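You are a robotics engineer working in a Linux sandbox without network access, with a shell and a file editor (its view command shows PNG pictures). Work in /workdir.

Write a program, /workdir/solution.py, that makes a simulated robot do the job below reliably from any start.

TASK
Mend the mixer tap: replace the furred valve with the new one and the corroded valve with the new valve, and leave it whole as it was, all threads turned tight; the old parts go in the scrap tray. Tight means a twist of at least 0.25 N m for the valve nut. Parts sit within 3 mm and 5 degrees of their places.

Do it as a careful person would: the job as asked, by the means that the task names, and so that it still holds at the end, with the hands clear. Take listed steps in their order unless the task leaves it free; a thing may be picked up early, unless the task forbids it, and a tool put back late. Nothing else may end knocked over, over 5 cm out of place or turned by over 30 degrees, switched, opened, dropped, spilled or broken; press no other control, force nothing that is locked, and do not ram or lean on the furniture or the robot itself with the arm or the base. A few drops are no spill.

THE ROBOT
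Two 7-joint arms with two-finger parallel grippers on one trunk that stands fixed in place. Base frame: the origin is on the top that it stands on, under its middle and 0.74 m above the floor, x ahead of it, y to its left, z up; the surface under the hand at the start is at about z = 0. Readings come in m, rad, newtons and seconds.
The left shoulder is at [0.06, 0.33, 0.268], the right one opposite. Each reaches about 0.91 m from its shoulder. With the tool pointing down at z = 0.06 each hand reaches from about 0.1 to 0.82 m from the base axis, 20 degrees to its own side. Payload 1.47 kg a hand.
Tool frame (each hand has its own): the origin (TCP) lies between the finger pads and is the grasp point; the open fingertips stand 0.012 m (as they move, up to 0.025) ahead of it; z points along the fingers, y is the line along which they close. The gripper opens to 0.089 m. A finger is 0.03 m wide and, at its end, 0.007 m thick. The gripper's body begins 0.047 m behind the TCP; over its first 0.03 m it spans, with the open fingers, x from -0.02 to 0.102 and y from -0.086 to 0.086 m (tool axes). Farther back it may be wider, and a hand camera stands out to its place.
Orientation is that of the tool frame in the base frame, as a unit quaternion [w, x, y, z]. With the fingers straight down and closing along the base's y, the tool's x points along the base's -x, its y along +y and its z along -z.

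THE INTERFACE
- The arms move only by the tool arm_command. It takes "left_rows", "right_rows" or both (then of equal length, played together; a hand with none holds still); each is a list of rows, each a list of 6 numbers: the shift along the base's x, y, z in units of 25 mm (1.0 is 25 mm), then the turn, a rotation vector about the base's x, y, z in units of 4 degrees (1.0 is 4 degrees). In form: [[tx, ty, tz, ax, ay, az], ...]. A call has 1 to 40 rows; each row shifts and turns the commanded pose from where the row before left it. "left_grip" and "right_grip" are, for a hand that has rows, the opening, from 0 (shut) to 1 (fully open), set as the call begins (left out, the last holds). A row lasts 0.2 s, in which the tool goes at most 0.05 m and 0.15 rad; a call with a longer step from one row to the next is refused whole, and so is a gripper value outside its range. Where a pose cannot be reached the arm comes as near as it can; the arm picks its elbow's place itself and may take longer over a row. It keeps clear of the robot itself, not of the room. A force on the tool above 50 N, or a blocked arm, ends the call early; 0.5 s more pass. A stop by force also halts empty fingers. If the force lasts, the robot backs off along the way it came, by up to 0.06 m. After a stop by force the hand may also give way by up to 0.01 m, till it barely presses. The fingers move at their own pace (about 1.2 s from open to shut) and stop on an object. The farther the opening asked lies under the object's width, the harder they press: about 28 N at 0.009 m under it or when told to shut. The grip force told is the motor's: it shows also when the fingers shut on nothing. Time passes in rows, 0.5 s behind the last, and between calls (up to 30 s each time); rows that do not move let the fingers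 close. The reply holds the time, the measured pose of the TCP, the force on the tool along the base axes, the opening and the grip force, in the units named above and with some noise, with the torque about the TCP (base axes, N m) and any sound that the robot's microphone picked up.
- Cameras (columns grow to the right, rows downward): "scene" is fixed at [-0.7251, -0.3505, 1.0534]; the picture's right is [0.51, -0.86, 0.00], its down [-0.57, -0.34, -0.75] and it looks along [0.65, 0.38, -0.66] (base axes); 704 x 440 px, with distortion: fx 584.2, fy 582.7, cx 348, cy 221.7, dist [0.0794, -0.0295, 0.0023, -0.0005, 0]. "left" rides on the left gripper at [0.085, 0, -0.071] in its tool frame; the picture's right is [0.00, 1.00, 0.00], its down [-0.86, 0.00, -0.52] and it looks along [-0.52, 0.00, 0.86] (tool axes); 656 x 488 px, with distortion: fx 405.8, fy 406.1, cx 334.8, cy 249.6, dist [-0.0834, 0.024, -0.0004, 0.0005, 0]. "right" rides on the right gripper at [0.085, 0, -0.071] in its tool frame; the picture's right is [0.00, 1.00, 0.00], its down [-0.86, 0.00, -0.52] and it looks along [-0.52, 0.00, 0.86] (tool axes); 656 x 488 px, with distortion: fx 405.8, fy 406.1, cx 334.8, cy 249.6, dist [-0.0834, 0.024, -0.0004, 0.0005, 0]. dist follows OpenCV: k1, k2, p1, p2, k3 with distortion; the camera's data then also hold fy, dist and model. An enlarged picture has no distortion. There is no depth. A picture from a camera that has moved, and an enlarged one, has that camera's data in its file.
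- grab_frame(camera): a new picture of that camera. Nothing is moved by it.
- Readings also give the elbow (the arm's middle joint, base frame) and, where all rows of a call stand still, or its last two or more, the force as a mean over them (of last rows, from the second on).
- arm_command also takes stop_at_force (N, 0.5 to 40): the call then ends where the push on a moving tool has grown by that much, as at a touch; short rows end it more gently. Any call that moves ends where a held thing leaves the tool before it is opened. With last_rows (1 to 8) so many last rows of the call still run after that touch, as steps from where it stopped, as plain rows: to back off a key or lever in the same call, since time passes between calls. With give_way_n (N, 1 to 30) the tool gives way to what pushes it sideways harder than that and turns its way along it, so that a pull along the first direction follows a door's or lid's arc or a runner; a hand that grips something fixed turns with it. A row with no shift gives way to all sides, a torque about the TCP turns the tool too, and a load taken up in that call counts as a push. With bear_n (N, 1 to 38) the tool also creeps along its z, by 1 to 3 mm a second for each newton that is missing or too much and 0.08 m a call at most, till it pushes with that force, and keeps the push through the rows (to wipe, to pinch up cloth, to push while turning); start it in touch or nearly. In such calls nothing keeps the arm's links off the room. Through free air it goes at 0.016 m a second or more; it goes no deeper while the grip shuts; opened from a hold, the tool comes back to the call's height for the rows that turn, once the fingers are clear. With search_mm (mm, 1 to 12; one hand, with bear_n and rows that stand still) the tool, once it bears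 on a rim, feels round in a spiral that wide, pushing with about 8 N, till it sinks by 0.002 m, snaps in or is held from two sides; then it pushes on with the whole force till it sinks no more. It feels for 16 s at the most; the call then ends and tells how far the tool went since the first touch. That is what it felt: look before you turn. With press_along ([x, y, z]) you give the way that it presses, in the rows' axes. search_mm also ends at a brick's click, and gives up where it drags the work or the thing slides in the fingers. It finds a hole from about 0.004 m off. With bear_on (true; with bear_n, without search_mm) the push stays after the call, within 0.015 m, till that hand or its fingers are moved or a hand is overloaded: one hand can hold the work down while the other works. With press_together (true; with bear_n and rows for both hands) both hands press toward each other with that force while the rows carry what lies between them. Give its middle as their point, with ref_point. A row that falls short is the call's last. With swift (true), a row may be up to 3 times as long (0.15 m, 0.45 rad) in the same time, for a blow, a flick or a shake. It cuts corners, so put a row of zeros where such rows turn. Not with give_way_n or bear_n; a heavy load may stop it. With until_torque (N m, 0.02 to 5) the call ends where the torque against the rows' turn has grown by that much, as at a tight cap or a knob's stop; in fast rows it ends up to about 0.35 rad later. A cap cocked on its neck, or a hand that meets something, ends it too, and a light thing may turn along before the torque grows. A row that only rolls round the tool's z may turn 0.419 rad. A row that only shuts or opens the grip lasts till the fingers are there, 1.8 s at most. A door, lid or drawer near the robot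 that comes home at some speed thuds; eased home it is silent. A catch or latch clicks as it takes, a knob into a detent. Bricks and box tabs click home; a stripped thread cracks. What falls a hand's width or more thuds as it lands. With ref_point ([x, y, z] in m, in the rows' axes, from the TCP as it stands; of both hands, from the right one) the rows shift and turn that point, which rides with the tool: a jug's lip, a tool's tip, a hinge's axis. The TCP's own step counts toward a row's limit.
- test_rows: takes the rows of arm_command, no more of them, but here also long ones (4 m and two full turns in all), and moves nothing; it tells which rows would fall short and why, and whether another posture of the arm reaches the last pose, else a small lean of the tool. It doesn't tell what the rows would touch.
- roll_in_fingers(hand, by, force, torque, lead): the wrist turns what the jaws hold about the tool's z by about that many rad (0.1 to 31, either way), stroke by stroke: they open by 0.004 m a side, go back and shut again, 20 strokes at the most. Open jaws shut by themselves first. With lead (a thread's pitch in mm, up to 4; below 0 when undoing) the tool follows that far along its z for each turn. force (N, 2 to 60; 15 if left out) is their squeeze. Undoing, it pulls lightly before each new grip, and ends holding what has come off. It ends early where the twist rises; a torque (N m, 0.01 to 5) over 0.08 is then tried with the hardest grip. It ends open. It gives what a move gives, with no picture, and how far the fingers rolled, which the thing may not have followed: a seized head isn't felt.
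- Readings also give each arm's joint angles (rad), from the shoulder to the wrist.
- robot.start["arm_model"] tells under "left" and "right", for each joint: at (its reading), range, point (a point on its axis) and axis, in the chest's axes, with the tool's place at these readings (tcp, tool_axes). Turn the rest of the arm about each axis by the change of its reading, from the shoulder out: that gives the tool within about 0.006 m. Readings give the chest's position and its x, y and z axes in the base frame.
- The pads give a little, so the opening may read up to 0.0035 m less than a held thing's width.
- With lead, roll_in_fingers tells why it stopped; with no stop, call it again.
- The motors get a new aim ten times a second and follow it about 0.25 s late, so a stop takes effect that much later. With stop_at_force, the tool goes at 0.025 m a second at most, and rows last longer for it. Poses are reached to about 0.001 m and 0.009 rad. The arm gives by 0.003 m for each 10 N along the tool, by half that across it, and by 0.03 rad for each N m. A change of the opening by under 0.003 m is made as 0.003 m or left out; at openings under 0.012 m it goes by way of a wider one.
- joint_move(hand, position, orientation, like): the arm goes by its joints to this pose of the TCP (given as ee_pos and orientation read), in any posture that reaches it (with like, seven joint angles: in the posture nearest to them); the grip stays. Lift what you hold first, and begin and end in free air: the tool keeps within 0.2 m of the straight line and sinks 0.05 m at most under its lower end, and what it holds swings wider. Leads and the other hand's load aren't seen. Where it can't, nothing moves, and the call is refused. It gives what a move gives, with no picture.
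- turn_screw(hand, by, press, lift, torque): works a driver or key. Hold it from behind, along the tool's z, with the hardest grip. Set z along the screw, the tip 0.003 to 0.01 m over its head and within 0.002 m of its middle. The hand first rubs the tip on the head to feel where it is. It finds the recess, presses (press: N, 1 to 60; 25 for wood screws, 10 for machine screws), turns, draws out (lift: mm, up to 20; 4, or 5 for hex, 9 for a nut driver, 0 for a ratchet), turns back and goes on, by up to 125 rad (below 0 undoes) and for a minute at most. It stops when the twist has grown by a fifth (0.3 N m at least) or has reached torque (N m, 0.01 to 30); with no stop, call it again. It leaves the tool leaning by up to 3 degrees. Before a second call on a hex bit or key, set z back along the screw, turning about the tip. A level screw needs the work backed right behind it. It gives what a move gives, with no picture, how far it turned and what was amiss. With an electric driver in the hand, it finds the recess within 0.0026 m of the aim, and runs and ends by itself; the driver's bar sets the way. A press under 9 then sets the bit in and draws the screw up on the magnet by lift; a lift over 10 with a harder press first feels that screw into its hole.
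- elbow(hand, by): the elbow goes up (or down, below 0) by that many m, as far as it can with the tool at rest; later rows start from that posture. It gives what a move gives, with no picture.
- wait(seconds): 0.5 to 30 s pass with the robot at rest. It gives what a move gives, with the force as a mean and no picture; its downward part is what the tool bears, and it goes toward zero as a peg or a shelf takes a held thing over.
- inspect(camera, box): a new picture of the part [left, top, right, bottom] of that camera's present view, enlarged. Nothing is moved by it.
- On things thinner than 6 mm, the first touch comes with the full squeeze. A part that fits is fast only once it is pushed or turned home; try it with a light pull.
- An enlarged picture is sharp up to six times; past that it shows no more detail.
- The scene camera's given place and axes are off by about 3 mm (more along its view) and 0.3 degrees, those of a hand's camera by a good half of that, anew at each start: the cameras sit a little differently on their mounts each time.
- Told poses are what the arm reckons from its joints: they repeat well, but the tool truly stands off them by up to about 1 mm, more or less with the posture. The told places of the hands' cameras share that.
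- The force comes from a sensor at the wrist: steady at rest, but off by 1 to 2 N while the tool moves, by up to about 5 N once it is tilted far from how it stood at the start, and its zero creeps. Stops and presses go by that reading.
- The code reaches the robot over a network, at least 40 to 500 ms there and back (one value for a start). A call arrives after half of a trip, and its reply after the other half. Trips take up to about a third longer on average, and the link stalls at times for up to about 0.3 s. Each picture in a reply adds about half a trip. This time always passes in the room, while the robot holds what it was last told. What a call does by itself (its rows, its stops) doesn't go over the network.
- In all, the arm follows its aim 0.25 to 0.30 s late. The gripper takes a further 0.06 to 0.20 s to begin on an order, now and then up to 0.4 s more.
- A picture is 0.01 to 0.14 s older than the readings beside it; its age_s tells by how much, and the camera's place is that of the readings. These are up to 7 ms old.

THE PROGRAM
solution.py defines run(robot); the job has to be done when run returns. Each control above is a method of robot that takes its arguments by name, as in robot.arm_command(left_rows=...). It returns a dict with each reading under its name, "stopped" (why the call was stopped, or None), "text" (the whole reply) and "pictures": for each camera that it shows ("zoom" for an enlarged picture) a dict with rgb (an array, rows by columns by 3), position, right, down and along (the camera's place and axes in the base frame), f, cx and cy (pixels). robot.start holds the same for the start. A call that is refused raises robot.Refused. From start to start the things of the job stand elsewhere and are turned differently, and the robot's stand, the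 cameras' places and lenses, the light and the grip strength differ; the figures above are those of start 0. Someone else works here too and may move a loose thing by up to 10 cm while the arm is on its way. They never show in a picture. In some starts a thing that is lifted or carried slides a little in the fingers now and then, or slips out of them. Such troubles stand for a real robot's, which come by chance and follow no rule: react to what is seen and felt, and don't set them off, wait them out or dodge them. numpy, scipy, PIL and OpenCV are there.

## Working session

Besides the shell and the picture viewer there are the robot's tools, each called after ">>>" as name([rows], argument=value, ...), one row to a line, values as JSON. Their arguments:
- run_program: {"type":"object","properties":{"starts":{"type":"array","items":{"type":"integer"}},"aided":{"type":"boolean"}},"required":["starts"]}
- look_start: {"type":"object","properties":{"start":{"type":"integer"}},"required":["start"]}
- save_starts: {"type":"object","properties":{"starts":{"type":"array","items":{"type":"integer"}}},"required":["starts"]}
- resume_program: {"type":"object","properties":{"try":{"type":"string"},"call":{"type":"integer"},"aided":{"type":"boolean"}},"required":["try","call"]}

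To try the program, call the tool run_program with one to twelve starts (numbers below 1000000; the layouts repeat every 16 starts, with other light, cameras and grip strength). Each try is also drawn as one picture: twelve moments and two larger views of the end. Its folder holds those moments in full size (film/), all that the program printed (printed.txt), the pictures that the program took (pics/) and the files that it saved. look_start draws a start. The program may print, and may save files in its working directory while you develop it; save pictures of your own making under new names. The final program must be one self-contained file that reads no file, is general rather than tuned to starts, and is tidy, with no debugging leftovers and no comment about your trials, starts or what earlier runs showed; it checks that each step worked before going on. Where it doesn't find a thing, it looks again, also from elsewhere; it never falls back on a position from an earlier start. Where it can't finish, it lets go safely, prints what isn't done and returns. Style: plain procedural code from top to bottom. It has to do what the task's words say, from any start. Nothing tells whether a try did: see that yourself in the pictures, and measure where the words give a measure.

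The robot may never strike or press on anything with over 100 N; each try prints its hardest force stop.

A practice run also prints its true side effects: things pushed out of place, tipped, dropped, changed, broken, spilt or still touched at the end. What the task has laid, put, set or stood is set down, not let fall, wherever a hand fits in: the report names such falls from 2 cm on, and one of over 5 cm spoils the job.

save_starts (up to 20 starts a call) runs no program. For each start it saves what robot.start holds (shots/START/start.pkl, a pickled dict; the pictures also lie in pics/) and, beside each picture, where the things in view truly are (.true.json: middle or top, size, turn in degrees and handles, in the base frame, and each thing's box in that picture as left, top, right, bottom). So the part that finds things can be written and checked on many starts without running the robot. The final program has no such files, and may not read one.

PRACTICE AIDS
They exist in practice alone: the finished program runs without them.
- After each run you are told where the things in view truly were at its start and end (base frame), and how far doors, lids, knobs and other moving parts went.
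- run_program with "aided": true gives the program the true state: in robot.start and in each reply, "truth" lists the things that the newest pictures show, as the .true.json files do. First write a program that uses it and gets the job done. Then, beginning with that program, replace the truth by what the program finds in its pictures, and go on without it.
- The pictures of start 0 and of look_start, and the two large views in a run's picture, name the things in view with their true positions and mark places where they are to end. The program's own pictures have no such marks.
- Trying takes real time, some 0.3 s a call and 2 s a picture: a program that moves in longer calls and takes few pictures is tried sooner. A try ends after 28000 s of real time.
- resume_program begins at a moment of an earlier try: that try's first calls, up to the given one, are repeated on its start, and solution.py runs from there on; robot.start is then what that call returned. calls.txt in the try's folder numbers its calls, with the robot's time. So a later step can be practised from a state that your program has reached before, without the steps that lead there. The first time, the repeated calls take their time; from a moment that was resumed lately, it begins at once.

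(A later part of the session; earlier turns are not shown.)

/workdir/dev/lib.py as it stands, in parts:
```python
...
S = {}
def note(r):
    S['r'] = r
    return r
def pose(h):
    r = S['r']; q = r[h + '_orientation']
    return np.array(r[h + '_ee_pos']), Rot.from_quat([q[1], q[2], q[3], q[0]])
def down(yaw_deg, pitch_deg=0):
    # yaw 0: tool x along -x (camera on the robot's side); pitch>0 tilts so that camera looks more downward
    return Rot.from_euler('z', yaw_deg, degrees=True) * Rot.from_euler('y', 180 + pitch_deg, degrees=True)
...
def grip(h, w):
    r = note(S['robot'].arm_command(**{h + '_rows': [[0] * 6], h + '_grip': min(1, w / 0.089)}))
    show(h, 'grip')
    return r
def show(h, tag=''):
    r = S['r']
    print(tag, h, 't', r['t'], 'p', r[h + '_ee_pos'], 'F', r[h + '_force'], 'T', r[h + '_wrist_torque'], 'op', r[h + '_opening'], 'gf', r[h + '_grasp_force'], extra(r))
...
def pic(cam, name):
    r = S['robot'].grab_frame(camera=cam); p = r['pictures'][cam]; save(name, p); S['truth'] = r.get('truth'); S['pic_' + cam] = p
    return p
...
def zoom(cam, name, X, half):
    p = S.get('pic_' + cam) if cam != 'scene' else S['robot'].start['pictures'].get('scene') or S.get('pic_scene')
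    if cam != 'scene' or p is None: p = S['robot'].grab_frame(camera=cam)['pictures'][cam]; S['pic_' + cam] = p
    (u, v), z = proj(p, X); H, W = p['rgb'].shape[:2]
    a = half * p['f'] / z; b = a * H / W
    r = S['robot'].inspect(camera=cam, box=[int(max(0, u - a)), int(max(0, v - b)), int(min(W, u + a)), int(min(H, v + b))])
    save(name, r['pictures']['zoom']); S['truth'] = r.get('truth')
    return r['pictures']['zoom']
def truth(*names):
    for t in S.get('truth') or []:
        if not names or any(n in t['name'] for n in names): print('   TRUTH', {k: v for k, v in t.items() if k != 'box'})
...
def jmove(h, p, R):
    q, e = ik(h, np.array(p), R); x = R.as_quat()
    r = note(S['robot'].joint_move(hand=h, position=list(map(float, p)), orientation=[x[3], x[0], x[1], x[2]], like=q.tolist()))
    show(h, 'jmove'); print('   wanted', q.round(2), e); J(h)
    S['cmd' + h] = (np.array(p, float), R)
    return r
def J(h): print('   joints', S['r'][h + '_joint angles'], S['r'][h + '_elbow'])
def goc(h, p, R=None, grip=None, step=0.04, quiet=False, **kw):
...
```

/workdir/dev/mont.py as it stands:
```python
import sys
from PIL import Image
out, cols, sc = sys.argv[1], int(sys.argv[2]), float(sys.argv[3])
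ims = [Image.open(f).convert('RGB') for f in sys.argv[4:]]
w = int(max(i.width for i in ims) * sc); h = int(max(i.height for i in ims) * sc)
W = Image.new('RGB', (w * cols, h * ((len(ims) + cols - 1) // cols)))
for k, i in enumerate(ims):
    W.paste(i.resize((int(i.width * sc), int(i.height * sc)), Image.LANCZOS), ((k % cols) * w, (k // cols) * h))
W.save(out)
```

```bash
cd /workdir; cat > dev/e11.py <<'EOF'
def turn(h, deg, n=None, dz=0, **kw):
    n = n or int(np.ceil(abs(deg) / 15))
    r = note(S['robot'].arm_command(**{h + '_rows': [[0, 0, dz / n / 0.025, 0, 0, deg / n / 4]] * n}, **kw))
    show(h, 'turn'); R = pose(h)[1].as_matrix(); print('     yaw', np.degrees(np.arctan2(-R[1, 0], -R[0, 0])).round(1))
    return r
def run(robot):
    S['robot'] = robot; note(robot.start); note(robot.wait(seconds=0.5))
    h = 'right'
    S['cmd' + h] = (pose(h)[0], down(180))
    grip(h, 0.04)
    goc(h, [0.255, 0.09, 0.25], quiet=True)
    goc(h, [0.19, 0.17, 0.25], quiet=True)
    zoom(h, 'other', [0.13, 0.19, 0.033], 0.05)
    goc(h, [0.3, 0.0, 0.32], quiet=True)
    jmove(h, [0.33, -0.5, 0.42], down(140))
    h = 'left'
    jmove(h, [0.38, 0.14, 0.3], down(180))
    for k, (x, y) in enumerate([(0.45, 0.14), (0.40, 0.2), (0.36, 0.02)]):
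        goc(h, [x, y, 0.33], down([180, 90, 180][k] if k != 1 else 250), quiet=True); pic(h, 'spout%d' % k)
    goc(h, [0.38, 0.14, 0.3], down(180), quiet=True)
    goc(h, [0.38, 0.14, 0.027], grip=0.62)
    grip(h, 0.0)
    goc(h, [0.38, 0.14, 0.21], quiet=True)
    zoom(h, 'nutinhand', [0.38, 0.14, 0.2], 0.04)
    goc(h, [0.255, 0.09, 0.21], down(200))
    zoom(h, 'valvein', [0.255, 0.09, 0.13], 0.04)
    goc(h, [0.255, 0.09, 0.18])
    goc(h, [0.255, 0.09, 0.125], stop_at_force=4, step=0.004)
    zoom(h, 'nuton', [0.255, 0.09, 0.12], 0.04); truth('nut')
    for i in range(4):
        turn(h, -30, bear_n=4)
    zoom(h, 'nuton2', [0.255, 0.09, 0.12], 0.04); truth('nut')
EOF
cat dev/lib.py dev/e11.py > solution.py
```

```text
(no output)
```

>>> resume_program(try="011_start12", call=211, aided=true)

```text
start 12: the program ran to its end; ended at 390 s after 34 calls; force stops 0; side effects: tap nut hot is still touched; picture: runs/012_start12/film.png
truly, at the start (base frame, m): new valve middle [0.117, 0.006, 0.033], turned -113.0 degrees; tap shroud middle [0.255, 0.09, 0.117], turned -90.0 degrees; new valve middle [0.13, 0.19, 0.033], turned -138.0 degrees; tap shroud middle [0.255, -0.09, 0.117], turned -90.0 degrees; hot tap head middle [0.255, 0.09, 0.15], turned -90.0 degrees; cold tap head middle [0.255, -0.09, 0.15], turned -90.0 degrees; tap scrap top [0.223, -0.298, 0.004], turned -99.0 degrees; mixer tap leaflet middle [0.549, -0.311, 0.133], turned -93.0 degrees; valve block middle [0.255, 0.28, 0.008], turned -90.0 degrees
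truly, at the end (base frame, m): new valve middle [0.255, 0.09, 0.121], turned -113.0 degrees; tap shroud middle [0.32, 0.323, 0.015], turned -83.0 degrees; new valve middle [0.13, 0.19, 0.033], turned -138.0 degrees; tap shroud middle [0.255, -0.09, 0.117], turned -90.0 degrees; valve nut middle [0.255, 0.09, 0.115], turned 170.0 degrees; hot tap head middle [0.38, 0.219, 0.016], turned -90.0 degrees; cold tap head middle [0.255, -0.09, 0.15], turned -90.0 degrees; furred valve middle [0.222, -0.298, 0.037], turned -90.0 degrees; tap scrap top [0.223, -0.298, 0.004], turned -99.0 degrees; valve block middle [0.255, 0.28, 0.008], turned -90.0 degrees; scrap tray middle [0.223, -0.298, 0.014], turned -99.0 degrees; mixer tap leaflet middle [0.549, -0.311, 0.133], turned -93.0 degrees
grip right t 353.0 p [0.2547, 0.0903, 0.1422] F [0.3, -0.1, 0.3] T [0.02, 0.05, 0.0] op 0.0395 gf 0.1 
jmove right t 360.3 p [0.3293, -0.5003, 0.4199] F [0.3, 0.0, 0.0] T [0.0, 0.04, 0.01] op 0.0395 gf 0.1 
   wanted [-0.56 -0.48  0.    1.94  0.    1.68  0.14] 1.3245914803894365e-07
   joints [-0.545, -0.483, -0.01, 1.944, -0.009, 1.679, 0.145] [-0.0171, -0.2839, 0.5522]
jmove left t 362.4 p [0.3798, 0.1406, 0.3001] F [-0.3, 0.3, -0.1] T [-0.03, -0.04, 0.0] op 0.0395 gf 0.0 
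   wanted [ 0.54 -0.36 -0.    2.19  0.    1.31  0.54] 1.1343360332442272e-07
   joints [0.513, -0.365, 0.016, 2.196, 0.01, 1.311, 0.527] [0.011, 0.356, 0.5611]
goc left t 374.4 p [0.3812, 0.1399, 0.0273] F [-0.2, 0.2, -0.1] T [-0.02, -0.03, 0.0] op 0.0547 gf 0.0 
      err mm [ 1.2 -0.1  0.3] deg [0.11 0.23 0.  ]
grip left t 375.9 p [0.3808, 0.1402, 0.0271] F [-0.1, 0.2, 0.2] T [-0.02, 0.0, 0.0] op 0.038 gf 28.0 
goc left t 379.9 p [0.2556, 0.0899, 0.21] F [0.1, 0.1, -0.7] T [-0.01, 0.03, 0.0] op 0.038 gf 27.8 
      err mm [ 0.6 -0.1  0. ] deg [ 0.15 -0.21 -0.19]
goc left t 381.2 p [0.2559, 0.0902, 0.1799] F [-0.2, 0.1, -0.6] T [0.0, -0.02, 0.0] op 0.038 gf 28.2 
      err mm [ 0.9  0.2 -0.1] deg [ 0.15 -0.21 -0.19]
goc left t 384.5 p [0.2555, 0.0902, 0.1351] F [-0.2, 0.0, 0.6] T [0.02, 0.03, 0.01] op 0.038 gf 28.0 stopped in row 13 (left hand): the force on the tool changed by as much as was asked; the commanded pose now lies on the row's line, as far along as the tool got
      err mm [ 0.5  0.2 10.1] deg [ 0.25 -0.07 -0.19]
   TRUTH {'name': 'valve nut', 'centre': [0.255, 0.09, 0.116], 'size': [0.038, 0.038, 0.016], 'yaw': -70.0, 'tilt': 0, 'foot_top_z': [0.108, 0.124]}
turn left t 386.1 p [0.2556, 0.0899, 0.135] F [-1.5, 0.2, 2.5] T [0.03, -0.02, 0.03] op 0.038 gf 28.1 
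     yaw 169.9
turn left t 387.1 p [0.2555, 0.0897, 0.1349] F [-5.4, 1.7, 6.3] T [0.0, 0.02, 0.05] op 0.038 gf 28.5 
     yaw 139.7
turn left t 388.2 p [0.2552, 0.0895, 0.1348] F [-3.5, -2.8, 0.6] T [-0.01, -0.01, 0.04] op 0.038 gf 27.7 
     yaw 109.8
turn left t 389.2 p [0.2549, 0.0893, 0.1347] F [-5.3, -1.8, 2.9] T [0.01, -0.02, 0.03] op 0.038 gf 27.6 
     yaw 79.9
   TRUTH {'name': 'valve nut', 'centre': [0.255, 0.09, 0.115], 'size': [0.038, 0.038, 0.016], 'yaw': 170.0, 'tilt': 0, 'foot_top_z': [0.108, 0.123]}
```

```bash
cd /workdir/runs/012_start12; tail -1 calls.txt; python3 ../../dev/mont.py ../../dev/m.png 3 0.7 other.png spout0.png spout1.png spout2.png nutinhand.png valvein.png nuton.png ../011_start12/inhand.png ../011_start12/bore2.png
```

```text
245 389.5 s inspect
```

View /workdir/dev/m.png

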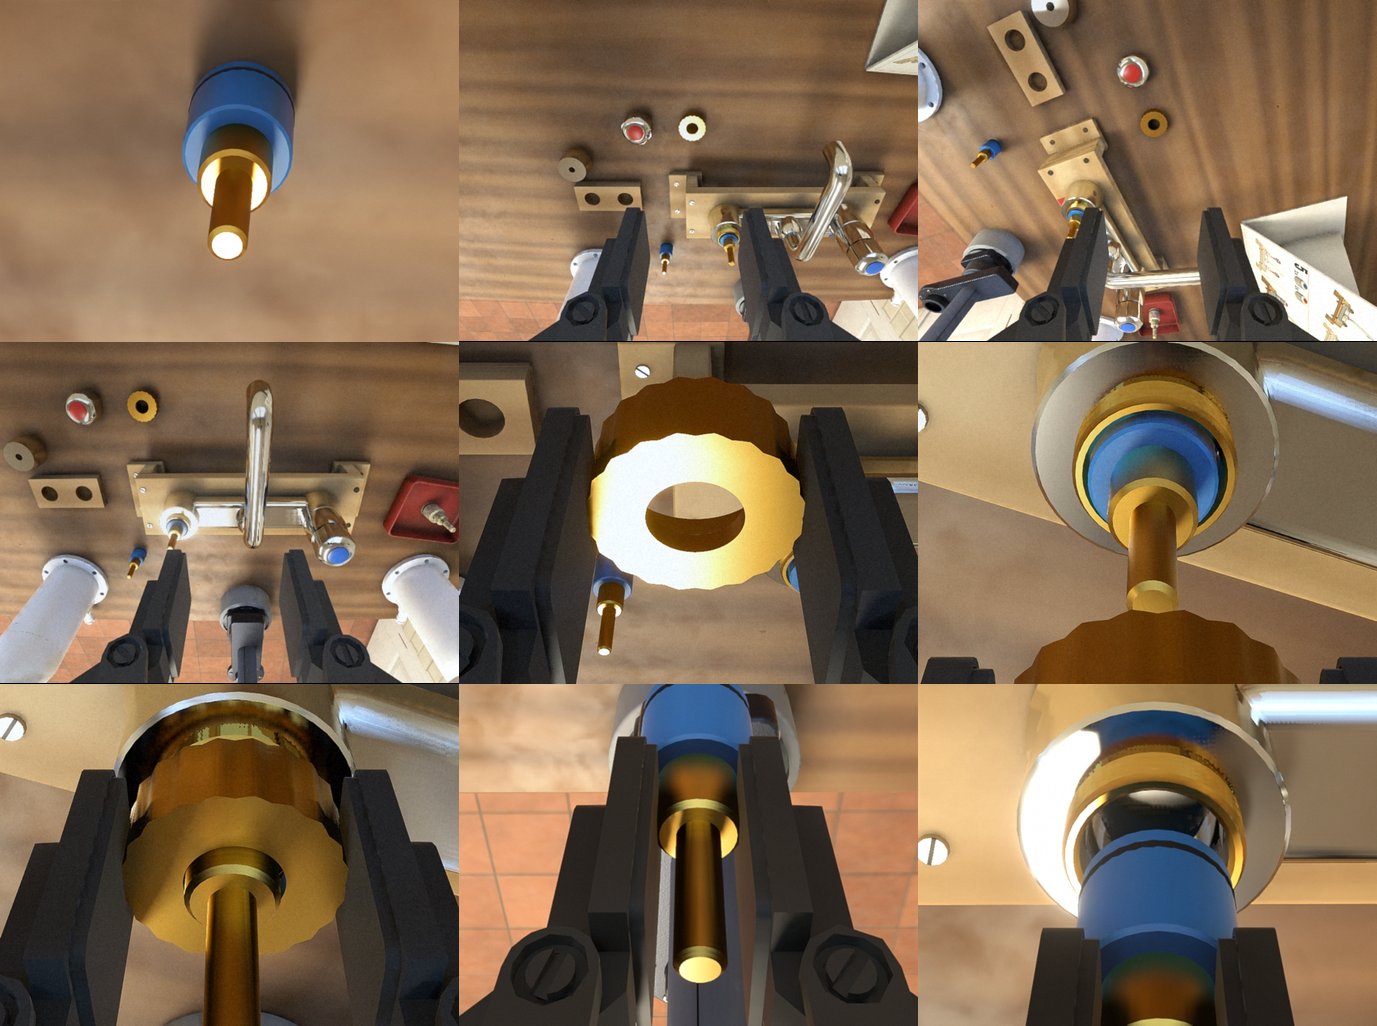

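```bash
cd /workdir; cat > dev/e12.py <<'EOF'
def turn(h, deg, n=None, dz=0, **kw):
    n = n or int(np.ceil(abs(deg) / 15))
    r = note(S['robot'].arm_command(**{h + '_rows': [[0, 0, dz / n / 0.025, 0, 0, deg / n / 4]] * n}, **kw))
    R = pose(h)[1].as_matrix(); show(h, 'turn yaw %.1f' % np.degrees(np.arctan2(-R[1, 0], -R[0, 0])))
    return r
def run(robot):
    S['robot'] = robot; note(robot.start); note(robot.wait(seconds=0.5))
    h = 'left'
    for i in range(12):
        note(robot.arm_command(left_rows=[[0] * 6], left_grip=0.05 / 0.089))
        S['cmd' + h] = pose(h)
        goc(h, [0.255, 0.09, 0.1345 - 0.0005 * i], down(220), quiet=True)
        note(robot.arm_command(left_rows=[[0] * 6], left_grip=0))
        r = turn(h, -120, until_torque=0.15, dz=-0.0005)
        if r['stopped']: break
    pic(h, 'a'); truth('nut'); J(h)
    for i in range(8):
        r = turn(h, -2)
        if abs(r['left_wrist_torque'][2]) > 0.5: break
    pic(h, 'a'); truth('nut')
    grip(h, 0.06); S['cmd' + h] = pose(h)
    goc(h, [0.255, 0.09, 0.22], quiet=True)
    goc(h, [0.32, 0.323, 0.22], down(180), quiet=True)
    goc(h, [0.32, 0.323, 0.027], grip=0.7)
    grip(h, 0.0)
    goc(h, [0.32, 0.323, 0.2], quiet=True)
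    zoom(h, 'shinhand', [0.32, 0.323, 0.19], 0.04); truth('shroud')
    goc(h, [0.255, 0.09, 0.2])
    goc(h, [0.255, 0.09, 0.18])
    goc(h, [0.255, 0.09, 0.125], stop_at_force=4, step=0.004)
    zoom(h, 'shon', [0.255, 0.09, 0.13], 0.04); truth('shroud')
EOF
cat dev/lib.py dev/e12.py > solution.py
```

```text
(no output)
```

>>> resume_program(try="012_start12", call=245, aided=true)

```text
start 12: the program ran to its end; ended at 496 s after 56 calls; force stops 0; side effects: tap shroud hot is still touched; picture: runs/013_start12/film.png
truly, at the start (base frame, m): new valve middle [0.117, 0.006, 0.033], turned -113.0 degrees; tap shroud middle [0.255, 0.09, 0.117], turned -90.0 degrees; new valve middle [0.13, 0.19, 0.033], turned -138.0 degrees; tap shroud middle [0.255, -0.09, 0.117], turned -90.0 degrees; hot tap head middle [0.255, 0.09, 0.15], turned -90.0 degrees; cold tap head middle [0.255, -0.09, 0.15], turned -90.0 degrees; tap scrap top [0.223, -0.298, 0.004], turned -99.0 degrees; mixer tap leaflet middle [0.549, -0.311, 0.133], turned -93.0 degrees; valve block middle [0.255, 0.28, 0.008], turned -90.0 degrees
truly, at the end (base frame, m): new valve middle [0.255, 0.09, 0.121], turned -113.0 degrees; tap shroud middle [0.256, 0.091, 0.117], turned -83.0 degrees; new valve middle [0.13, 0.19, 0.033], turned -138.0 degrees; tap shroud middle [0.255, -0.09, 0.117], turned -90.0 degrees; hot tap head middle [0.38, 0.219, 0.016], turned -90.0 degrees; cold tap head middle [0.255, -0.09, 0.15], turned -90.0 degrees; furred valve middle [0.222, -0.298, 0.037], turned -90.0 degrees; tap scrap top [0.223, -0.298, 0.004], turned -99.0 degrees; valve block middle [0.255, 0.28, 0.008], turned -90.0 degrees; scrap tray middle [0.223,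 -0.298, 0.014], turned -99.0 degrees; mixer tap leaflet middle [0.549, -0.311, 0.133], turned -93.0 degrees
.0888, 0.1315] F [-0.2, 3.3, 1.1] T [0.09, -0.06, 0.47] op 0.0388 gf 26.8 
turn yaw 103.2 left t 472.4 p [0.2554, 0.0886, 0.1315] F [-0.3, 0.0, -0.1] T [-0.03, 0.01, 0.41] op 0.0388 gf 27.4 
turn yaw 101.2 left t 473.3 p [0.2553, 0.0886, 0.1314] F [-0.7, 0.3, 0.1] T [-0.07, -0.03, 0.38] op 0.0388 gf 27.0 
turn yaw 99.2 left t 474.1 p [0.2553, 0.0886, 0.1314] F [-1.0, 0.1, 0.1] T [-0.06, -0.04, 0.33] op 0.0388 gf 27.9 
turn yaw 97.2 left t 475.0 p [0.2552, 0.0886, 0.1314] F [-0.7, -0.2, -0.2] T [-0.03, 0.04, 0.32] op 0.0388 gf 28.1 
turn yaw 95.3 left t 475.8 p [0.2551, 0.0881, 0.1313] F [-0.8, -0.8, 0.0] T [-0.03, 0.03, 0.3] op 0.0388 gf 28.0 
turn yaw 92.9 left t 476.7 p [0.2551, 0.0878, 0.1312] F [-3.4, -0.7, 0.9] T [-0.06, 0.04, 0.26] op 0.0388 gf 27.5 
   TRUTH {'name': 'valve nut', 'centre': [0.255, 0.09, 0.111], 'size': [0.038, 0.038, 0.016], 'yaw': -71.0, 'tilt': 0, 'foot_top_z': [0.104, 0.119]}
grip left t 478.2 p [0.2562, 0.0876, 0.1312] F [-0.3, 0.0, 0.0] T [0.0, -0.03, -0.01] op 0.06 gf 0.1 
goc left t 484.6 p [0.3197, 0.3231, 0.0271] F [0.0, 0.3, 0.5] T [-0.04, 0.02, 0.0] op 0.0631 gf 0.1 
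      err mm [-0.3  0.1  0.1] deg [-0.34  0.34  0.23]
grip left t 486.5 p [0.3197, 0.3231, 0.0274] F [0.0, 0.1, 0.3] T [0.01, 0.01, -0.01] op 0.0471 gf 27.8 
   TRUTH {'name': 'tap shroud', 'centre': [0.32, 0.323, 0.189], 'size': [0.047, 0.047, 0.03], 'yaw': -83.0, 'tilt': 0, 'foot_top_z': [0.173, 0.204]}
   TRUTH {'name': 'tap shroud', 'centre': [0.255, -0.09, 0.117], 'size': [0.047, 0.047, 0.03], 'yaw': -90.0, 'tilt': 0, 'foot_top_z': [0.102, 0.133]}
goc left t 491.5 p [0.255, 0.0915, 0.2004] F [0.0, 0.0, -0.3] T [0.01, 0.02, -0.01] op 0.0471 gf 27.0 
      err mm [0.  1.5 0.4] deg [-0.46  0.11  0.23]
goc left t 492.4 p [0.2554, 0.091, 0.1805] F [-0.2, 0.3, -0.2] T [-0.04, -0.01, 0.0] op 0.0471 gf 27.2 
      err mm [0.4 1.  0.5] deg [-0.46  0.11  0.23]
goc left t 496.1 p [0.2553, 0.0909, 0.1294] F [-0.2, -0.1, 0.6] T [0.07, 0.02, 0.0] op 0.0471 gf 26.8 stopped in row 14 (left hand): the force on the tool changed by as much as was asked; the commanded pose now lies on the row's line, as far along as the tool got
      err mm [0.3 0.9 4.4] deg [-0.34  0.11  0.23]
   TRUTH {'name': 'tap shroud', 'centre': [0.256, 0.091, 0.117], 'size': [0.047, 0.047, 0.03], 'yaw': -83.0, 'tilt': 0, 'foot_top_z': [0.102, 0.133]}
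   TRUTH {'name': 'tap shroud', 'centre': [0.255, -0.09, 0.117], 'size': [0.047, 0.047, 0.03], 'yaw': -90.0, 'tilt': 0, 'foot_top_z': [0.102, 0.133]}
```

```bash
cd /workdir/runs/013_start12; tail -1 calls.txt; head -20 printed.txt | cut -c1-260
```

```text
301 496.4 s inspect
turn yaw 100.0 left t 401.1 p [0.2552, 0.0891, 0.1321] F [-4.8, -3.0, -0.1] T [0.02, -0.09, 0.04] op 0.0388 gf 28.4 
turn yaw 100.4 left t 410.7 p [0.2553, 0.0894, 0.1338] F [-4.5, -2.8, 0.2] T [-0.01, -0.04, 0.04] op 0.0388 gf 27.4 
turn yaw 100.3 left t 420.2 p [0.2551, 0.0895, 0.1322] F [-4.2, -2.0, 0.3] T [-0.02, 0.01, 0.04] op 0.0384 gf 27.8 
turn yaw 100.0 left t 429.6 p [0.2551, 0.0892, 0.1317] F [-4.2, -3.4, 0.0] T [0.01, -0.03, 0.03] op 0.0388 gf 28.6 
turn yaw 100.5 left t 439.6 p [0.255, 0.0898, 0.1312] F [-4.6, -2.2, 0.6] T [-0.02, 0.0, 0.04] op 0.0388 gf 27.7 
turn yaw 99.7 left t 448.9 p [0.2551, 0.0889, 0.1318] F [-4.2, -2.9, 0.2] T [-0.02, 0.0, 0.04] op 0.0384 gf 28.1 
turn yaw 100.1 left t 459.0 p [0.2555, 0.0882, 0.1315] F [-2.5, -10.2, 0.0] T [-0.21, 0.15, 0.04] op 0.0388 gf 27.2 
turn yaw 108.4 left t 469.6 p [0.2554, 0.0891, 0.1315] F [-0.4, 2.7, 1.5] T [0.04, -0.01, -0.12] op 0.0388 gf 26.8 stopped in row 8 (left hand): the torque grew by the amount asked; the commanded pose is now the measured one
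   TRUTH {'name': 'valve nut', 'centre': [0.255, 0.09, 0.111], 'size': [0.038, 0.038, 0.016], 'yaw': -68.0, 'tilt': 0, 'foot_top_z': [0.104, 0.119]}
   joints [0.744, -0.412, 0.15, 2.737, 0.084, 0.81, -0.424] [0.0031, 0.371, 0.557]
turn yaw 107.4 left t 470.7 p [0.2554, 0.0891, 0.1315] F [-0.3, 2.9, 1.0] T [0.03, -0.04, 0.44] op 0.0384 gf 26.6 
turn yaw 105.5 left t 471.6 p [0.2554, 0.0888, 0.1315] F [-0.2, 3.3, 1.1] T [0.09, -0.06, 0.47] op 0.0388 gf 26.8 
turn yaw 103.2 left t 472.4 p [0.2554, 0.0886, 0.1315] F [-0.3, 0.0, -0.1] T [-0.03, 0.01, 0.41] op 0.0388 gf 27.4 
turn yaw 101.2 left t 473.3 p [0.2553, 0.0886, 0.1314] F [-0.7, 0.3, 0.1] T [-0.07, -0.03, 0.38] op 0.0388 gf 27.0 
turn yaw 99.2 left t 474.1 p [0.2553, 0.0886, 0.1314] F [-1.0, 0.1, 0.1] T [-0.06, -0.04, 0.33] op 0.0388 gf 27.9 
turn yaw 97.2 left t 475.0 p [0.2552, 0.0886, 0.1314] F [-0.7, -0.2, -0.2] T [-0.03, 0.04, 0.32] op 0.0388 gf 28.1 
turn yaw 95.3 left t 475.8 p [0.2551, 0.0881, 0.1313] F [-0.8, -0.8, 0.0] T [-0.03, 0.03, 0.3] op 0.0388 gf 28.0 
turn yaw 92.9 left t 476.7 p [0.2551, 0.0878, 0.1312] F [-3.4, -0.7, 0.9] T [-0.06, 0.04, 0.26] op 0.0388 gf 27.5 
   TRUTH {'name': 'valve nut', 'centre': [0.255, 0.09, 0.111], 'size': [0.038, 0.038, 0.016], 'yaw': -71.0, 'tilt': 0, 'foot_top_z': [0.104, 0.119]}
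grip left t 478.2 p [0.2562, 0.0876, 0.1312] F [-0.3, 0.0, 0.0] T [0.0, -0.03, -0.01] op 0.06 gf 0.1 
```

```bash
cd /workdir; cat > dev/e13.py <<'EOF'
def run(robot):
    S['robot'] = robot; note(robot.start); note(robot.wait(seconds=0.5))
    h = 'left'
    grip(h, 0.065); S['cmd' + h] = pose(h)
    goc(h, [0.255, 0.09, 0.22], down(180), quiet=True)
    goc(h, [0.38, 0.219, 0.2], down(180), quiet=True)
    goc(h, [0.38, 0.219, 0.027], grip=0.7)
    grip(h, 0.0)
    goc(h, [0.38, 0.219, 0.2], quiet=True)
    zoom(h, 'hinhand', [0.38, 0.219, 0.2], 0.04); truth('hot')
    goc(h, [0.255, 0.09, 0.2], quiet=True)
    goc(h, [0.255, 0.09, 0.188], quiet=True)
    goc(h, [0.255, 0.09, 0.15], stop_at_force=4, step=0.004)
    zoom(h, 'hon', [0.255, 0.09, 0.15], 0.04); truth('hot')
    p = S['cmd' + h][0]
    for i in range(12):
        r = goc(h, p - [0, 0, 0.0015 * (i + 1)], quiet=True); show(h)
        if r['left_force'][2] > 32: break
    zoom(h, 'hon2', [0.255, 0.09, 0.15], 0.04); truth('hot')
    goc(h, pose(h)[0] + [0, 0, 0.0005])
    grip(h, 0.065)
    goc(h, [0.255, 0.09, 0.22], quiet=True)
    zoom(h, 'hon3', [0.255, 0.09, 0.15], 0.04); truth('hot')
EOF
cat dev/lib.py dev/e13.py > solution.py
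```

```text
(no output)
```

>>> resume_program(try="013_start12", call=301, aided=true)

```text
start 12: the program ran to its end; ended at 529 s after 33 calls; force stops 0; side effects: none; picture: runs/014_start12/film.png
truly, at the start (base frame, m): new valve middle [0.117, 0.006, 0.033], turned -113.0 degrees; tap shroud middle [0.255, 0.09, 0.117], turned -90.0 degrees; new valve middle [0.13, 0.19, 0.033], turned -138.0 degrees; tap shroud middle [0.255, -0.09, 0.117], turned -90.0 degrees; hot tap head middle [0.255, 0.09, 0.15], turned -90.0 degrees; cold tap head middle [0.255, -0.09, 0.15], turned -90.0 degrees; tap scrap top [0.223, -0.298, 0.004], turned -99.0 degrees; mixer tap leaflet middle [0.549, -0.311, 0.133], turned -93.0 degrees; valve block middle [0.255, 0.28, 0.008], turned -90.0 degrees
truly, at the end (base frame, m): tap shroud middle [0.256, 0.091, 0.117], turned -83.0 degrees; new valve middle [0.13, 0.19, 0.033], turned -138.0 degrees; tap shroud middle [0.255, -0.09, 0.117], turned -90.0 degrees; hot tap head middle [0.255, 0.09, 0.151], turned -90.0 degrees; cold tap head middle [0.255, -0.09, 0.15], turned -90.0 degrees; furred valve middle [0.222, -0.298, 0.037], turned -90.0 degrees; tap scrap top [0.223, -0.298, 0.004], turned -99.0 degrees; valve block middle [0.255, 0.28, 0.008], turned -90.0 degrees; mixer tap leaflet middle [0.549, -0.311, 0.133], turned -93.0 degrees; scrap tray middle [0.223, -0.298, 0.014], turned -99.0 degrees
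]
grip left t 506.1 p [0.3799, 0.2196, 0.0269] F [-0.3, 0.1, 0.2] T [-0.01, -0.02, 0.0] op 0.0426 gf 27.8 
   TRUTH {'name': 'hot tap head', 'centre': [0.38, 0.22, 0.19], 'size': [0.042, 0.042, 0.033], 'yaw': -90.0, 'tilt': 0, 'foot_top_z': [0.173, 0.206]}
goc left t 513.0 p [0.2558, 0.0906, 0.1789] F [-1.0, -0.1, 0.0] T [0.03, -0.01, -0.01] op 0.0426 gf 27.7 stopped in row 5 (left hand): the force on the tool changed by as much as was asked; the commanded pose now lies on the row's line, as far along as the tool got
      err mm [ 0.8  0.6 28.9] deg [ 0.11 -0.11 -0.34]
   TRUTH {'name': 'hot tap head', 'centre': [0.256, 0.091, 0.168], 'size': [0.042, 0.042, 0.033], 'yaw': -90.0, 'tilt': 0, 'foot_top_z': [0.152, 0.185]}
 left t 514.4 p [0.2558, 0.0905, 0.1788] F [-1.5, 0.6, 2.4] T [0.0, 0.03, -0.01] op 0.0426 gf 27.8 
 left t 515.2 p [0.2555, 0.0903, 0.1785] F [-2.2, 1.0, 4.7] T [0.01, 0.1, -0.01] op 0.0426 gf 27.2 
 left t 516.1 p [0.2554, 0.0905, 0.1746] F [-2.5, -0.4, -0.2] T [-0.04, 0.01, 0.0] op 0.0426 gf 27.5 
 left t 516.9 p [0.2555, 0.0907, 0.1734] F [-3.5, -0.2, 1.0] T [0.02, 0.09, 0.0] op 0.0426 gf 27.3 
 left t 517.8 p [0.2554, 0.0905, 0.1719] F [-3.1, -0.2, 0.9] T [-0.01, 0.1, 0.0] op 0.0426 gf 28.0 
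 left t 518.6 p [0.2556, 0.0907, 0.1701] F [-2.9, 0.0, 0.9] T [-0.05, 0.07, 0.0] op 0.0426 gf 27.1 
 left t 519.5 p [0.2556, 0.0905, 0.1687] F [-2.8, -0.2, 0.9] T [-0.03, 0.08, 0.0] op 0.0426 gf 28.0 
 left t 520.3 p [0.2557, 0.0907, 0.1673] F [-3.7, 0.2, 1.0] T [-0.01, 0.08, 0.0] op 0.0426 gf 27.6 
 left t 521.1 p [0.2554, 0.0906, 0.1655] F [-3.3, -0.1, 0.9] T [0.02, 0.07, 0.0] op 0.0426 gf 27.8 
 left t 522.0 p [0.2557, 0.0905, 0.1643] F [-3.2, 0.3, 0.9] T [-0.03, 0.1, 0.0] op 0.0426 gf 27.4 
 left t 522.9 p [0.2555, 0.0901, 0.1627] F [-3.5, -0.9, -0.1] T [-0.05, 0.03, 0.0] op 0.0426 gf 27.7 
 left t 523.7 p [0.2553, 0.0904, 0.1614] F [-3.4, -2.2, 0.4] T [-0.07, 0.07, 0.0] op 0.0426 gf 27.6 
   TRUTH {'name': 'hot tap head', 'centre': [0.255, 0.09, 0.151], 'size': [0.042, 0.042, 0.033], 'yaw': -90.0, 'tilt': 0, 'foot_top_z': [0.135, 0.167]}
goc left t 525.0 p [0.2551, 0.0904, 0.1619] F [-0.7, -0.4, -0.4] T [-0.04, 0.01, 0.0] op 0.0426 gf 27.3 
      err mm [-0.2  0.   0. ] deg [ 0.11 -0.11 -0.34]
grip left t 527.5 p [0.2551, 0.0902, 0.162] F [-0.2, 0.2, 0.1] T [-0.02, -0.01, 0.0] op 0.065 gf 0.1 
   TRUTH {'name': 'hot tap head', 'centre': [0.255, 0.09, 0.151], 'size': [0.042, 0.042, 0.033], 'yaw': -90.0, 'tilt': 0, 'foot_top_z': [0.135, 0.167]}
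```

```bash
cd /workdir/runs/014_start12; tail -1 calls.txt; head -12 printed.txt | cut -c1-200;  python3 ../../dev/mont.py ../../dev/m.png 3 0.7 hinhand.png hon.png hon3.png ../013_start12/shinhand.png ../013_start12/shon.png ../005_start12/shrouddown.png
```

```text
334 528.8 s inspect
grip left t 499.6 p [0.2541, 0.0897, 0.1293] F [0.1, 0.1, -0.1] T [-0.01, 0.03, -0.01] op 0.0642 gf 0.1 
goc left t 504.1 p [0.38, 0.2196, 0.0274] F [-0.2, 0.4, 0.2] T [-0.06, -0.02, -0.01] op 0.0616 gf 0.1 
      err mm [0.  0.6 0.4] deg [-0.    0.11 -0.34]
grip left t 506.1 p [0.3799, 0.2196, 0.0269] F [-0.3, 0.1, 0.2] T [-0.01, -0.02, 0.0] op 0.0426 gf 27.8 
   TRUTH {'name': 'hot tap head', 'centre': [0.38, 0.22, 0.19], 'size': [0.042, 0.042, 0.033], 'yaw': -90.0, 'tilt': 0, 'foot_top_z': [0.173, 0.206]}
goc left t 513.0 p [0.2558, 0.0906, 0.1789] F [-1.0, -0.1, 0.0] T [0.03, -0.01, -0.01] op 0.0426 gf 27.7 stopped in row 5 (left hand): the force on the tool changed by as much as was asked; the comman
      err mm [ 0.8  0.6 28.9] deg [ 0.11 -0.11 -0.34]
   TRUTH {'name': 'hot tap head', 'centre': [0.256, 0.091, 0.168], 'size': [0.042, 0.042, 0.033], 'yaw': -90.0, 'tilt': 0, 'foot_top_z': [0.152, 0.185]}
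 left t 514.4 p [0.2558, 0.0905, 0.1788] F [-1.5, 0.6, 2.4] T [0.0, 0.03, -0.01] op 0.0426 gf 27.8 
 left t 515.2 p [0.2555, 0.0903, 0.1785] F [-2.2, 1.0, 4.7] T [0.01, 0.1, -0.01] op 0.0426 gf 27.2 
 left t 516.1 p [0.2554, 0.0905, 0.1746] F [-2.5, -0.4, -0.2] T [-0.04, 0.01, 0.0] op 0.0426 gf 27.5 
 left t 516.9 p [0.2555, 0.0907, 0.1734] F [-3.5, -0.2, 1.0] T [0.02, 0.09, 0.0] op 0.0426 gf 27.3 
```

View /workdir/dev/m.png

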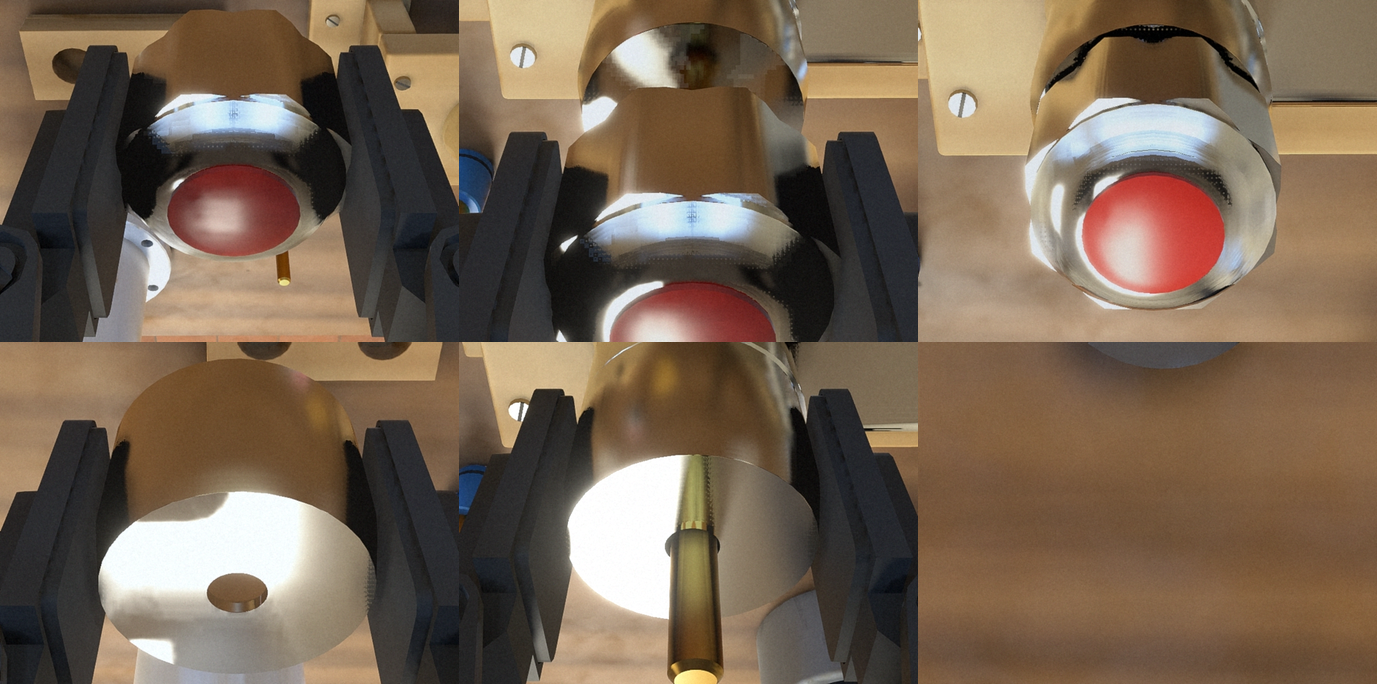

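```bash
cd /workdir; cat > dev/e14.py <<'EOF'
def run(robot):
    S['robot'] = robot; note(robot.start); note(robot.wait(seconds=0.5))
    h = 'left'
    S['cmd' + h] = pose(h); p = pose(h)[0] + [-0.0007, 0, 0]
    for i in range(12):
        r = goc(h, p - [0, 0, 0.001 * (i + 1)], quiet=True); show(h)
        if r['left_force'][2] > 30: break
    pic(h, 'a'); truth('hot')
    p = pose(h)[0]
    for i in range(6):
        r = goc(h, p + [0, 0, 0.001 * i], quiet=True); show(h)
    pic(h, 'a'); truth('hot')
EOF
cat dev/lib.py dev/e14.py > solution.py; tail -9 runs/014_start12/calls.txt | tr '\n' ';'
```

```text
326 522.9 s arm_command;327 523.7 s arm_command;328 523.8 s grab_frame;329 524.0 s inspect;330 525.0 s arm_command;331 527.5 s arm_command;332 528.5 s arm_command;333 528.6 s grab_frame;334 528.8 s inspect;
```

>>> resume_program(try="014_start12", call=329, aided=true)

```text
start 12: the program ran to its end; ended at 531 s after 10 calls; force stops 0; side effects: tap valve hot is still touched; picture: runs/015_start12/film.png
truly, at the start (base frame, m): new valve middle [0.117, 0.006, 0.033], turned -113.0 degrees; tap shroud middle [0.255, 0.09, 0.117], turned -90.0 degrees; new valve middle [0.13, 0.19, 0.033], turned -138.0 degrees; tap shroud middle [0.255, -0.09, 0.117], turned -90.0 degrees; hot tap head middle [0.255, 0.09, 0.15], turned -90.0 degrees; cold tap head middle [0.255, -0.09, 0.15], turned -90.0 degrees; tap scrap top [0.223, -0.298, 0.004], turned -99.0 degrees; mixer tap leaflet middle [0.549, -0.311, 0.133], turned -93.0 degrees; valve block middle [0.255, 0.28, 0.008], turned -90.0 degrees
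truly, at the end (base frame, m): new valve middle [0.255, 0.09, 0.121], turned -113.0 degrees; tap shroud middle [0.256, 0.091, 0.117], turned -83.0 degrees; new valve middle [0.13, 0.19, 0.033], turned -138.0 degrees; tap shroud middle [0.255, -0.09, 0.117], turned -90.0 degrees; hot tap head middle [0.367, 0.167, 0.016], turned -100.0 degrees; cold tap head middle [0.255, -0.09, 0.15], turned -90.0 degrees; furred valve middle [0.222, -0.298, 0.037], turned -90.0 degrees; tap scrap top [0.223, -0.298, 0.004], turned -99.0 degrees; valve block middle [0.255, 0.28, 0.008], turned -90.0 degrees; scrap tray middle [0.223, -0.298, 0.014], turned -99.0 degrees; mixer tap leaflet middle [0.549, -0.311, 0.133], turned -93.0 degrees
 left t 525.2 p [0.2622, 0.0969, 0.1779] F [-12.8, 17.1, 42.7] T [0.26, 0.63, -0.13] op 0.0 gf 22.6 
   TRUTH {'name': 'hot tap head', 'centre': [0.367, 0.167, 0.016], 'size': [0.042, 0.042, 0.033], 'yaw': -100.0, 'tilt': 0, 'foot_top_z': [0.0, 0.033]}
 left t 526.4 p [0.2622, 0.0969, 0.178] F [-12.1, 16.4, 40.5] T [0.24, 0.57, -0.14] op 0.0 gf 23.2 
 left t 527.2 p [0.2622, 0.0969, 0.178] F [-11.3, 15.4, 38.4] T [0.25, 0.54, -0.14] op 0.0 gf 22.6 
 left t 528.1 p [0.2622, 0.0969, 0.178] F [-10.5, 14.6, 36.2] T [0.22, 0.51, -0.14] op 0.0 gf 22.5 
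 left t 529.0 p [0.2622, 0.0969, 0.178] F [-9.6, 13.5, 33.7] T [0.22, 0.47, -0.14] op 0.0 gf 22.3 
 left t 529.8 p [0.2622, 0.0969, 0.178] F [-9.1, 12.7, 31.4] T [0.2, 0.4, -0.13] op 0.0 gf 22.4 
 left t 530.6 p [0.2622, 0.0969, 0.1781] F [-8.0, 11.7, 29.3] T [0.22, 0.4, -0.13] op 0.0 gf 23.0 
   TRUTH {'name': 'hot tap head', 'centre': [0.367, 0.167, 0.016], 'size': [0.042, 0.042, 0.033], 'yaw': -100.0, 'tilt': 0, 'foot_top_z': [0.0, 0.033]}
```

```bash
cd /workdir/runs/015_start12; head -8 printed.txt | cut -c1-200
```

```text
 left t 525.2 p [0.2622, 0.0969, 0.1779] F [-12.8, 17.1, 42.7] T [0.26, 0.63, -0.13] op 0.0 gf 22.6 
   TRUTH {'name': 'hot tap head', 'centre': [0.367, 0.167, 0.016], 'size': [0.042, 0.042, 0.033], 'yaw': -100.0, 'tilt': 0, 'foot_top_z': [0.0, 0.033]}
 left t 526.4 p [0.2622, 0.0969, 0.178] F [-12.1, 16.4, 40.5] T [0.24, 0.57, -0.14] op 0.0 gf 23.2 
 left t 527.2 p [0.2622, 0.0969, 0.178] F [-11.3, 15.4, 38.4] T [0.25, 0.54, -0.14] op 0.0 gf 22.6 
 left t 528.1 p [0.2622, 0.0969, 0.178] F [-10.5, 14.6, 36.2] T [0.22, 0.51, -0.14] op 0.0 gf 22.5 
 left t 529.0 p [0.2622, 0.0969, 0.178] F [-9.6, 13.5, 33.7] T [0.22, 0.47, -0.14] op 0.0 gf 22.3 
 left t 529.8 p [0.2622, 0.0969, 0.178] F [-9.1, 12.7, 31.4] T [0.2, 0.4, -0.13] op 0.0 gf 22.4 
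 left t 530.6 p [0.2622, 0.0969, 0.1781] F [-8.0, 11.7, 29.3] T [0.22, 0.4, -0.13] op 0.0 gf 23.0 
```

```bash
cd /workdir; cat > dev/e14.py <<'EOF'
def run(robot):
    S['robot'] = robot; note(robot.start); note(robot.wait(seconds=0.5))
    h = 'left'
    pic(h, 'a'); truth('hot')
    S['cmd' + h] = (np.array([0.255, 0.09, 0.22]), down(180))
    goc(h, [0.255, 0.09, 0.162], quiet=True); grip(h, 0)
    p = np.array([0.255, 0.09, 0.162])
    for i in range(12):
        r = goc(h, p - [0, 0, 0.001 * (i + 1)], quiet=True); show(h)
        if r['left_force'][2] > 30: break
    pic(h, 'a'); truth('hot')
    p = pose(h)[0]
    for i in range(5):
        r = goc(h, p + [0, 0, 0.001 * i], quiet=True); show(h)
    pic(h, 'a'); truth('hot')
EOF
cat dev/lib.py dev/e14.py > solution.py
```

```text
(no output)
```

>>> resume_program(try="014_start12", call=334, aided=true)

```text
start 12: the program ran to its end; ended at 548 s after 23 calls; force stops 0; side effects: tap valve hot is still touched; picture: runs/016_start12/film.png
truly, at the start (base frame, m): new valve middle [0.117, 0.006, 0.033], turned -113.0 degrees; tap shroud middle [0.255, 0.09, 0.117], turned -90.0 degrees; new valve middle [0.13, 0.19, 0.033], turned -138.0 degrees; tap shroud middle [0.255, -0.09, 0.117], turned -90.0 degrees; hot tap head middle [0.255, 0.09, 0.15], turned -90.0 degrees; cold tap head middle [0.255, -0.09, 0.15], turned -90.0 degrees; tap scrap top [0.223, -0.298, 0.004], turned -99.0 degrees; mixer tap leaflet middle [0.549, -0.311, 0.133], turned -93.0 degrees; valve block middle [0.255, 0.28, 0.008], turned -90.0 degrees
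truly, at the end (base frame, m): new valve middle [0.256, 0.091, 0.121], turned -113.0 degrees; tap shroud middle [0.255, 0.091, 0.117], turned -90.0 degrees; new valve middle [0.13, 0.19, 0.033], turned -138.0 degrees; tap shroud middle [0.255, -0.09, 0.117], turned -90.0 degrees; hot tap head middle [0.367, 0.167, 0.016], turned -100.0 degrees; cold tap head middle [0.255, -0.09, 0.15], turned -90.0 degrees; furred valve middle [0.222, -0.298, 0.037], turned -90.0 degrees; tap scrap top [0.223, -0.298, 0.004], turned -99.0 degrees; valve block middle [0.255, 0.28, 0.008], turned -90.0 degrees; scrap tray middle [0.223, -0.298, 0.014], turned -99.0 degrees; mixer tap leaflet middle [0.549, -0.311, 0.133], turned -93.0 degrees
   TRUTH {'name': 'hot tap head', 'centre': [0.367, 0.167, 0.016], 'size': [0.042, 0.042, 0.033], 'yaw': -100.0, 'tilt': 0, 'foot_top_z': [0.0, 0.033]}
grip left t 532.6 p [0.2602, 0.0916, 0.1612] F [-1.0, -14.1, -0.3] T [-0.24, -0.04, 0.06] op 0.008 gf 28.0 
 left t 533.4 p [0.2602, 0.0916, 0.1612] F [-2.6, -12.8, 0.0] T [-0.24, 0.03, 0.06] op 0.008 gf 28.0 
 left t 534.3 p [0.2603, 0.0916, 0.1612] F [-3.5, -11.6, -0.2] T [-0.24, 0.08, 0.06] op 0.008 gf 27.9 
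 left t 535.1 p [0.2604, 0.0916, 0.1612] F [-4.4, -10.6, 2.2] T [-0.23, 0.14, 0.06] op 0.008 gf 28.4 
 left t 536.1 p [0.2605, 0.0915, 0.1612] F [-5.3, -9.7, 4.6] T [-0.19, 0.16, 0.05] op 0.008 gf 27.2 
 left t 536.9 p [0.2605, 0.0915, 0.1612] F [-6.3, -8.7, 6.9] T [-0.17, 0.2, 0.05] op 0.008 gf 27.7 
 left t 537.8 p [0.2606, 0.0914, 0.1612] F [-7.0, -7.9, 9.2] T [-0.13, 0.25, 0.04] op 0.008 gf 28.2 
 left t 538.6 p [0.2607, 0.0914, 0.1612] F [-7.9, -6.9, 11.6] T [-0.12, 0.27, 0.02] op 0.008 gf 28.1 
 left t 539.5 p [0.2609, 0.0913, 0.1611] F [-8.7, -6.0, 13.9] T [-0.08, 0.34, 0.02] op 0.008 gf 27.5 
 left t 540.3 p [0.261, 0.0913, 0.1611] F [-8.8, -6.1, 14.1] T [-0.08, 0.31, 0.03] op 0.008 gf 27.9 
 left t 541.1 p [0.261, 0.0913, 0.161] F [-8.2, -6.7, 16.9] T [-0.08, 0.29, 0.03] op 0.008 gf 28.2 
 left t 542.0 p [0.2611, 0.0912, 0.161] F [-8.3, -3.6, 19.4] T [-0.08, 0.28, 0.03] op 0.008 gf 27.8 
 left t 542.8 p [0.2612, 0.0912, 0.161] F [-9.5, -4.7, 21.6] T [-0.06, 0.32, 0.02] op 0.008 gf 27.9 
   TRUTH {'name': 'hot tap head', 'centre': [0.367, 0.167, 0.016], 'size': [0.042, 0.042, 0.033], 'yaw': -100.0, 'tilt': 0, 'foot_top_z': [0.0, 0.033]}
 left t 544.0 p [0.2615, 0.0914, 0.1611] F [-17.4, -16.1, 0.8] T [-0.39, 0.3, 0.07] op 0.008 gf 27.9 
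 left t 544.8 p [0.2615, 0.0915, 0.1611] F [-17.0, -17.6, 0.1] T [-0.42, 0.29, 0.08] op 0.008 gf 27.3 
 left t 545.7 p [0.2614, 0.0915, 0.1611] F [-16.5, -18.6, 0.1] T [-0.43, 0.23, 0.08] op 0.008 gf 27.6 
 left t 546.5 p [0.2614, 0.0916, 0.1611] F [-15.7, -19.8, -2.4] T [-0.43, 0.19, 0.09] op 0.008 gf 27.5 
 left t 547.4 p [0.2613, 0.0916, 0.1611] F [-14.7, -20.7, -4.7] T [-0.47, 0.17, 0.09] op 0.008 gf 28.1 
   TRUTH {'name': 'hot tap head', 'centre': [0.367, 0.167, 0.016], 'size': [0.042, 0.042, 0.033], 'yaw': -100.0, 'tilt': 0, 'foot_top_z': [0.0, 0.033]}
```

```bash
cd /workdir/runs/016_start12; head -8 printed.txt | cut -c1-200
```

```text
   TRUTH {'name': 'hot tap head', 'centre': [0.367, 0.167, 0.016], 'size': [0.042, 0.042, 0.033], 'yaw': -100.0, 'tilt': 0, 'foot_top_z': [0.0, 0.033]}
grip left t 532.6 p [0.2602, 0.0916, 0.1612] F [-1.0, -14.1, -0.3] T [-0.24, -0.04, 0.06] op 0.008 gf 28.0 
 left t 533.4 p [0.2602, 0.0916, 0.1612] F [-2.6, -12.8, 0.0] T [-0.24, 0.03, 0.06] op 0.008 gf 28.0 
 left t 534.3 p [0.2603, 0.0916, 0.1612] F [-3.5, -11.6, -0.2] T [-0.24, 0.08, 0.06] op 0.008 gf 27.9 
 left t 535.1 p [0.2604, 0.0916, 0.1612] F [-4.4, -10.6, 2.2] T [-0.23, 0.14, 0.06] op 0.008 gf 28.4 
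 left t 536.1 p [0.2605, 0.0915, 0.1612] F [-5.3, -9.7, 4.6] T [-0.19, 0.16, 0.05] op 0.008 gf 27.2 
 left t 536.9 p [0.2605, 0.0915, 0.1612] F [-6.3, -8.7, 6.9] T [-0.17, 0.2, 0.05] op 0.008 gf 27.7 
 left t 537.8 p [0.2606, 0.0914, 0.1612] F [-7.0, -7.9, 9.2] T [-0.13, 0.25, 0.04] op 0.008 gf 28.2 
```

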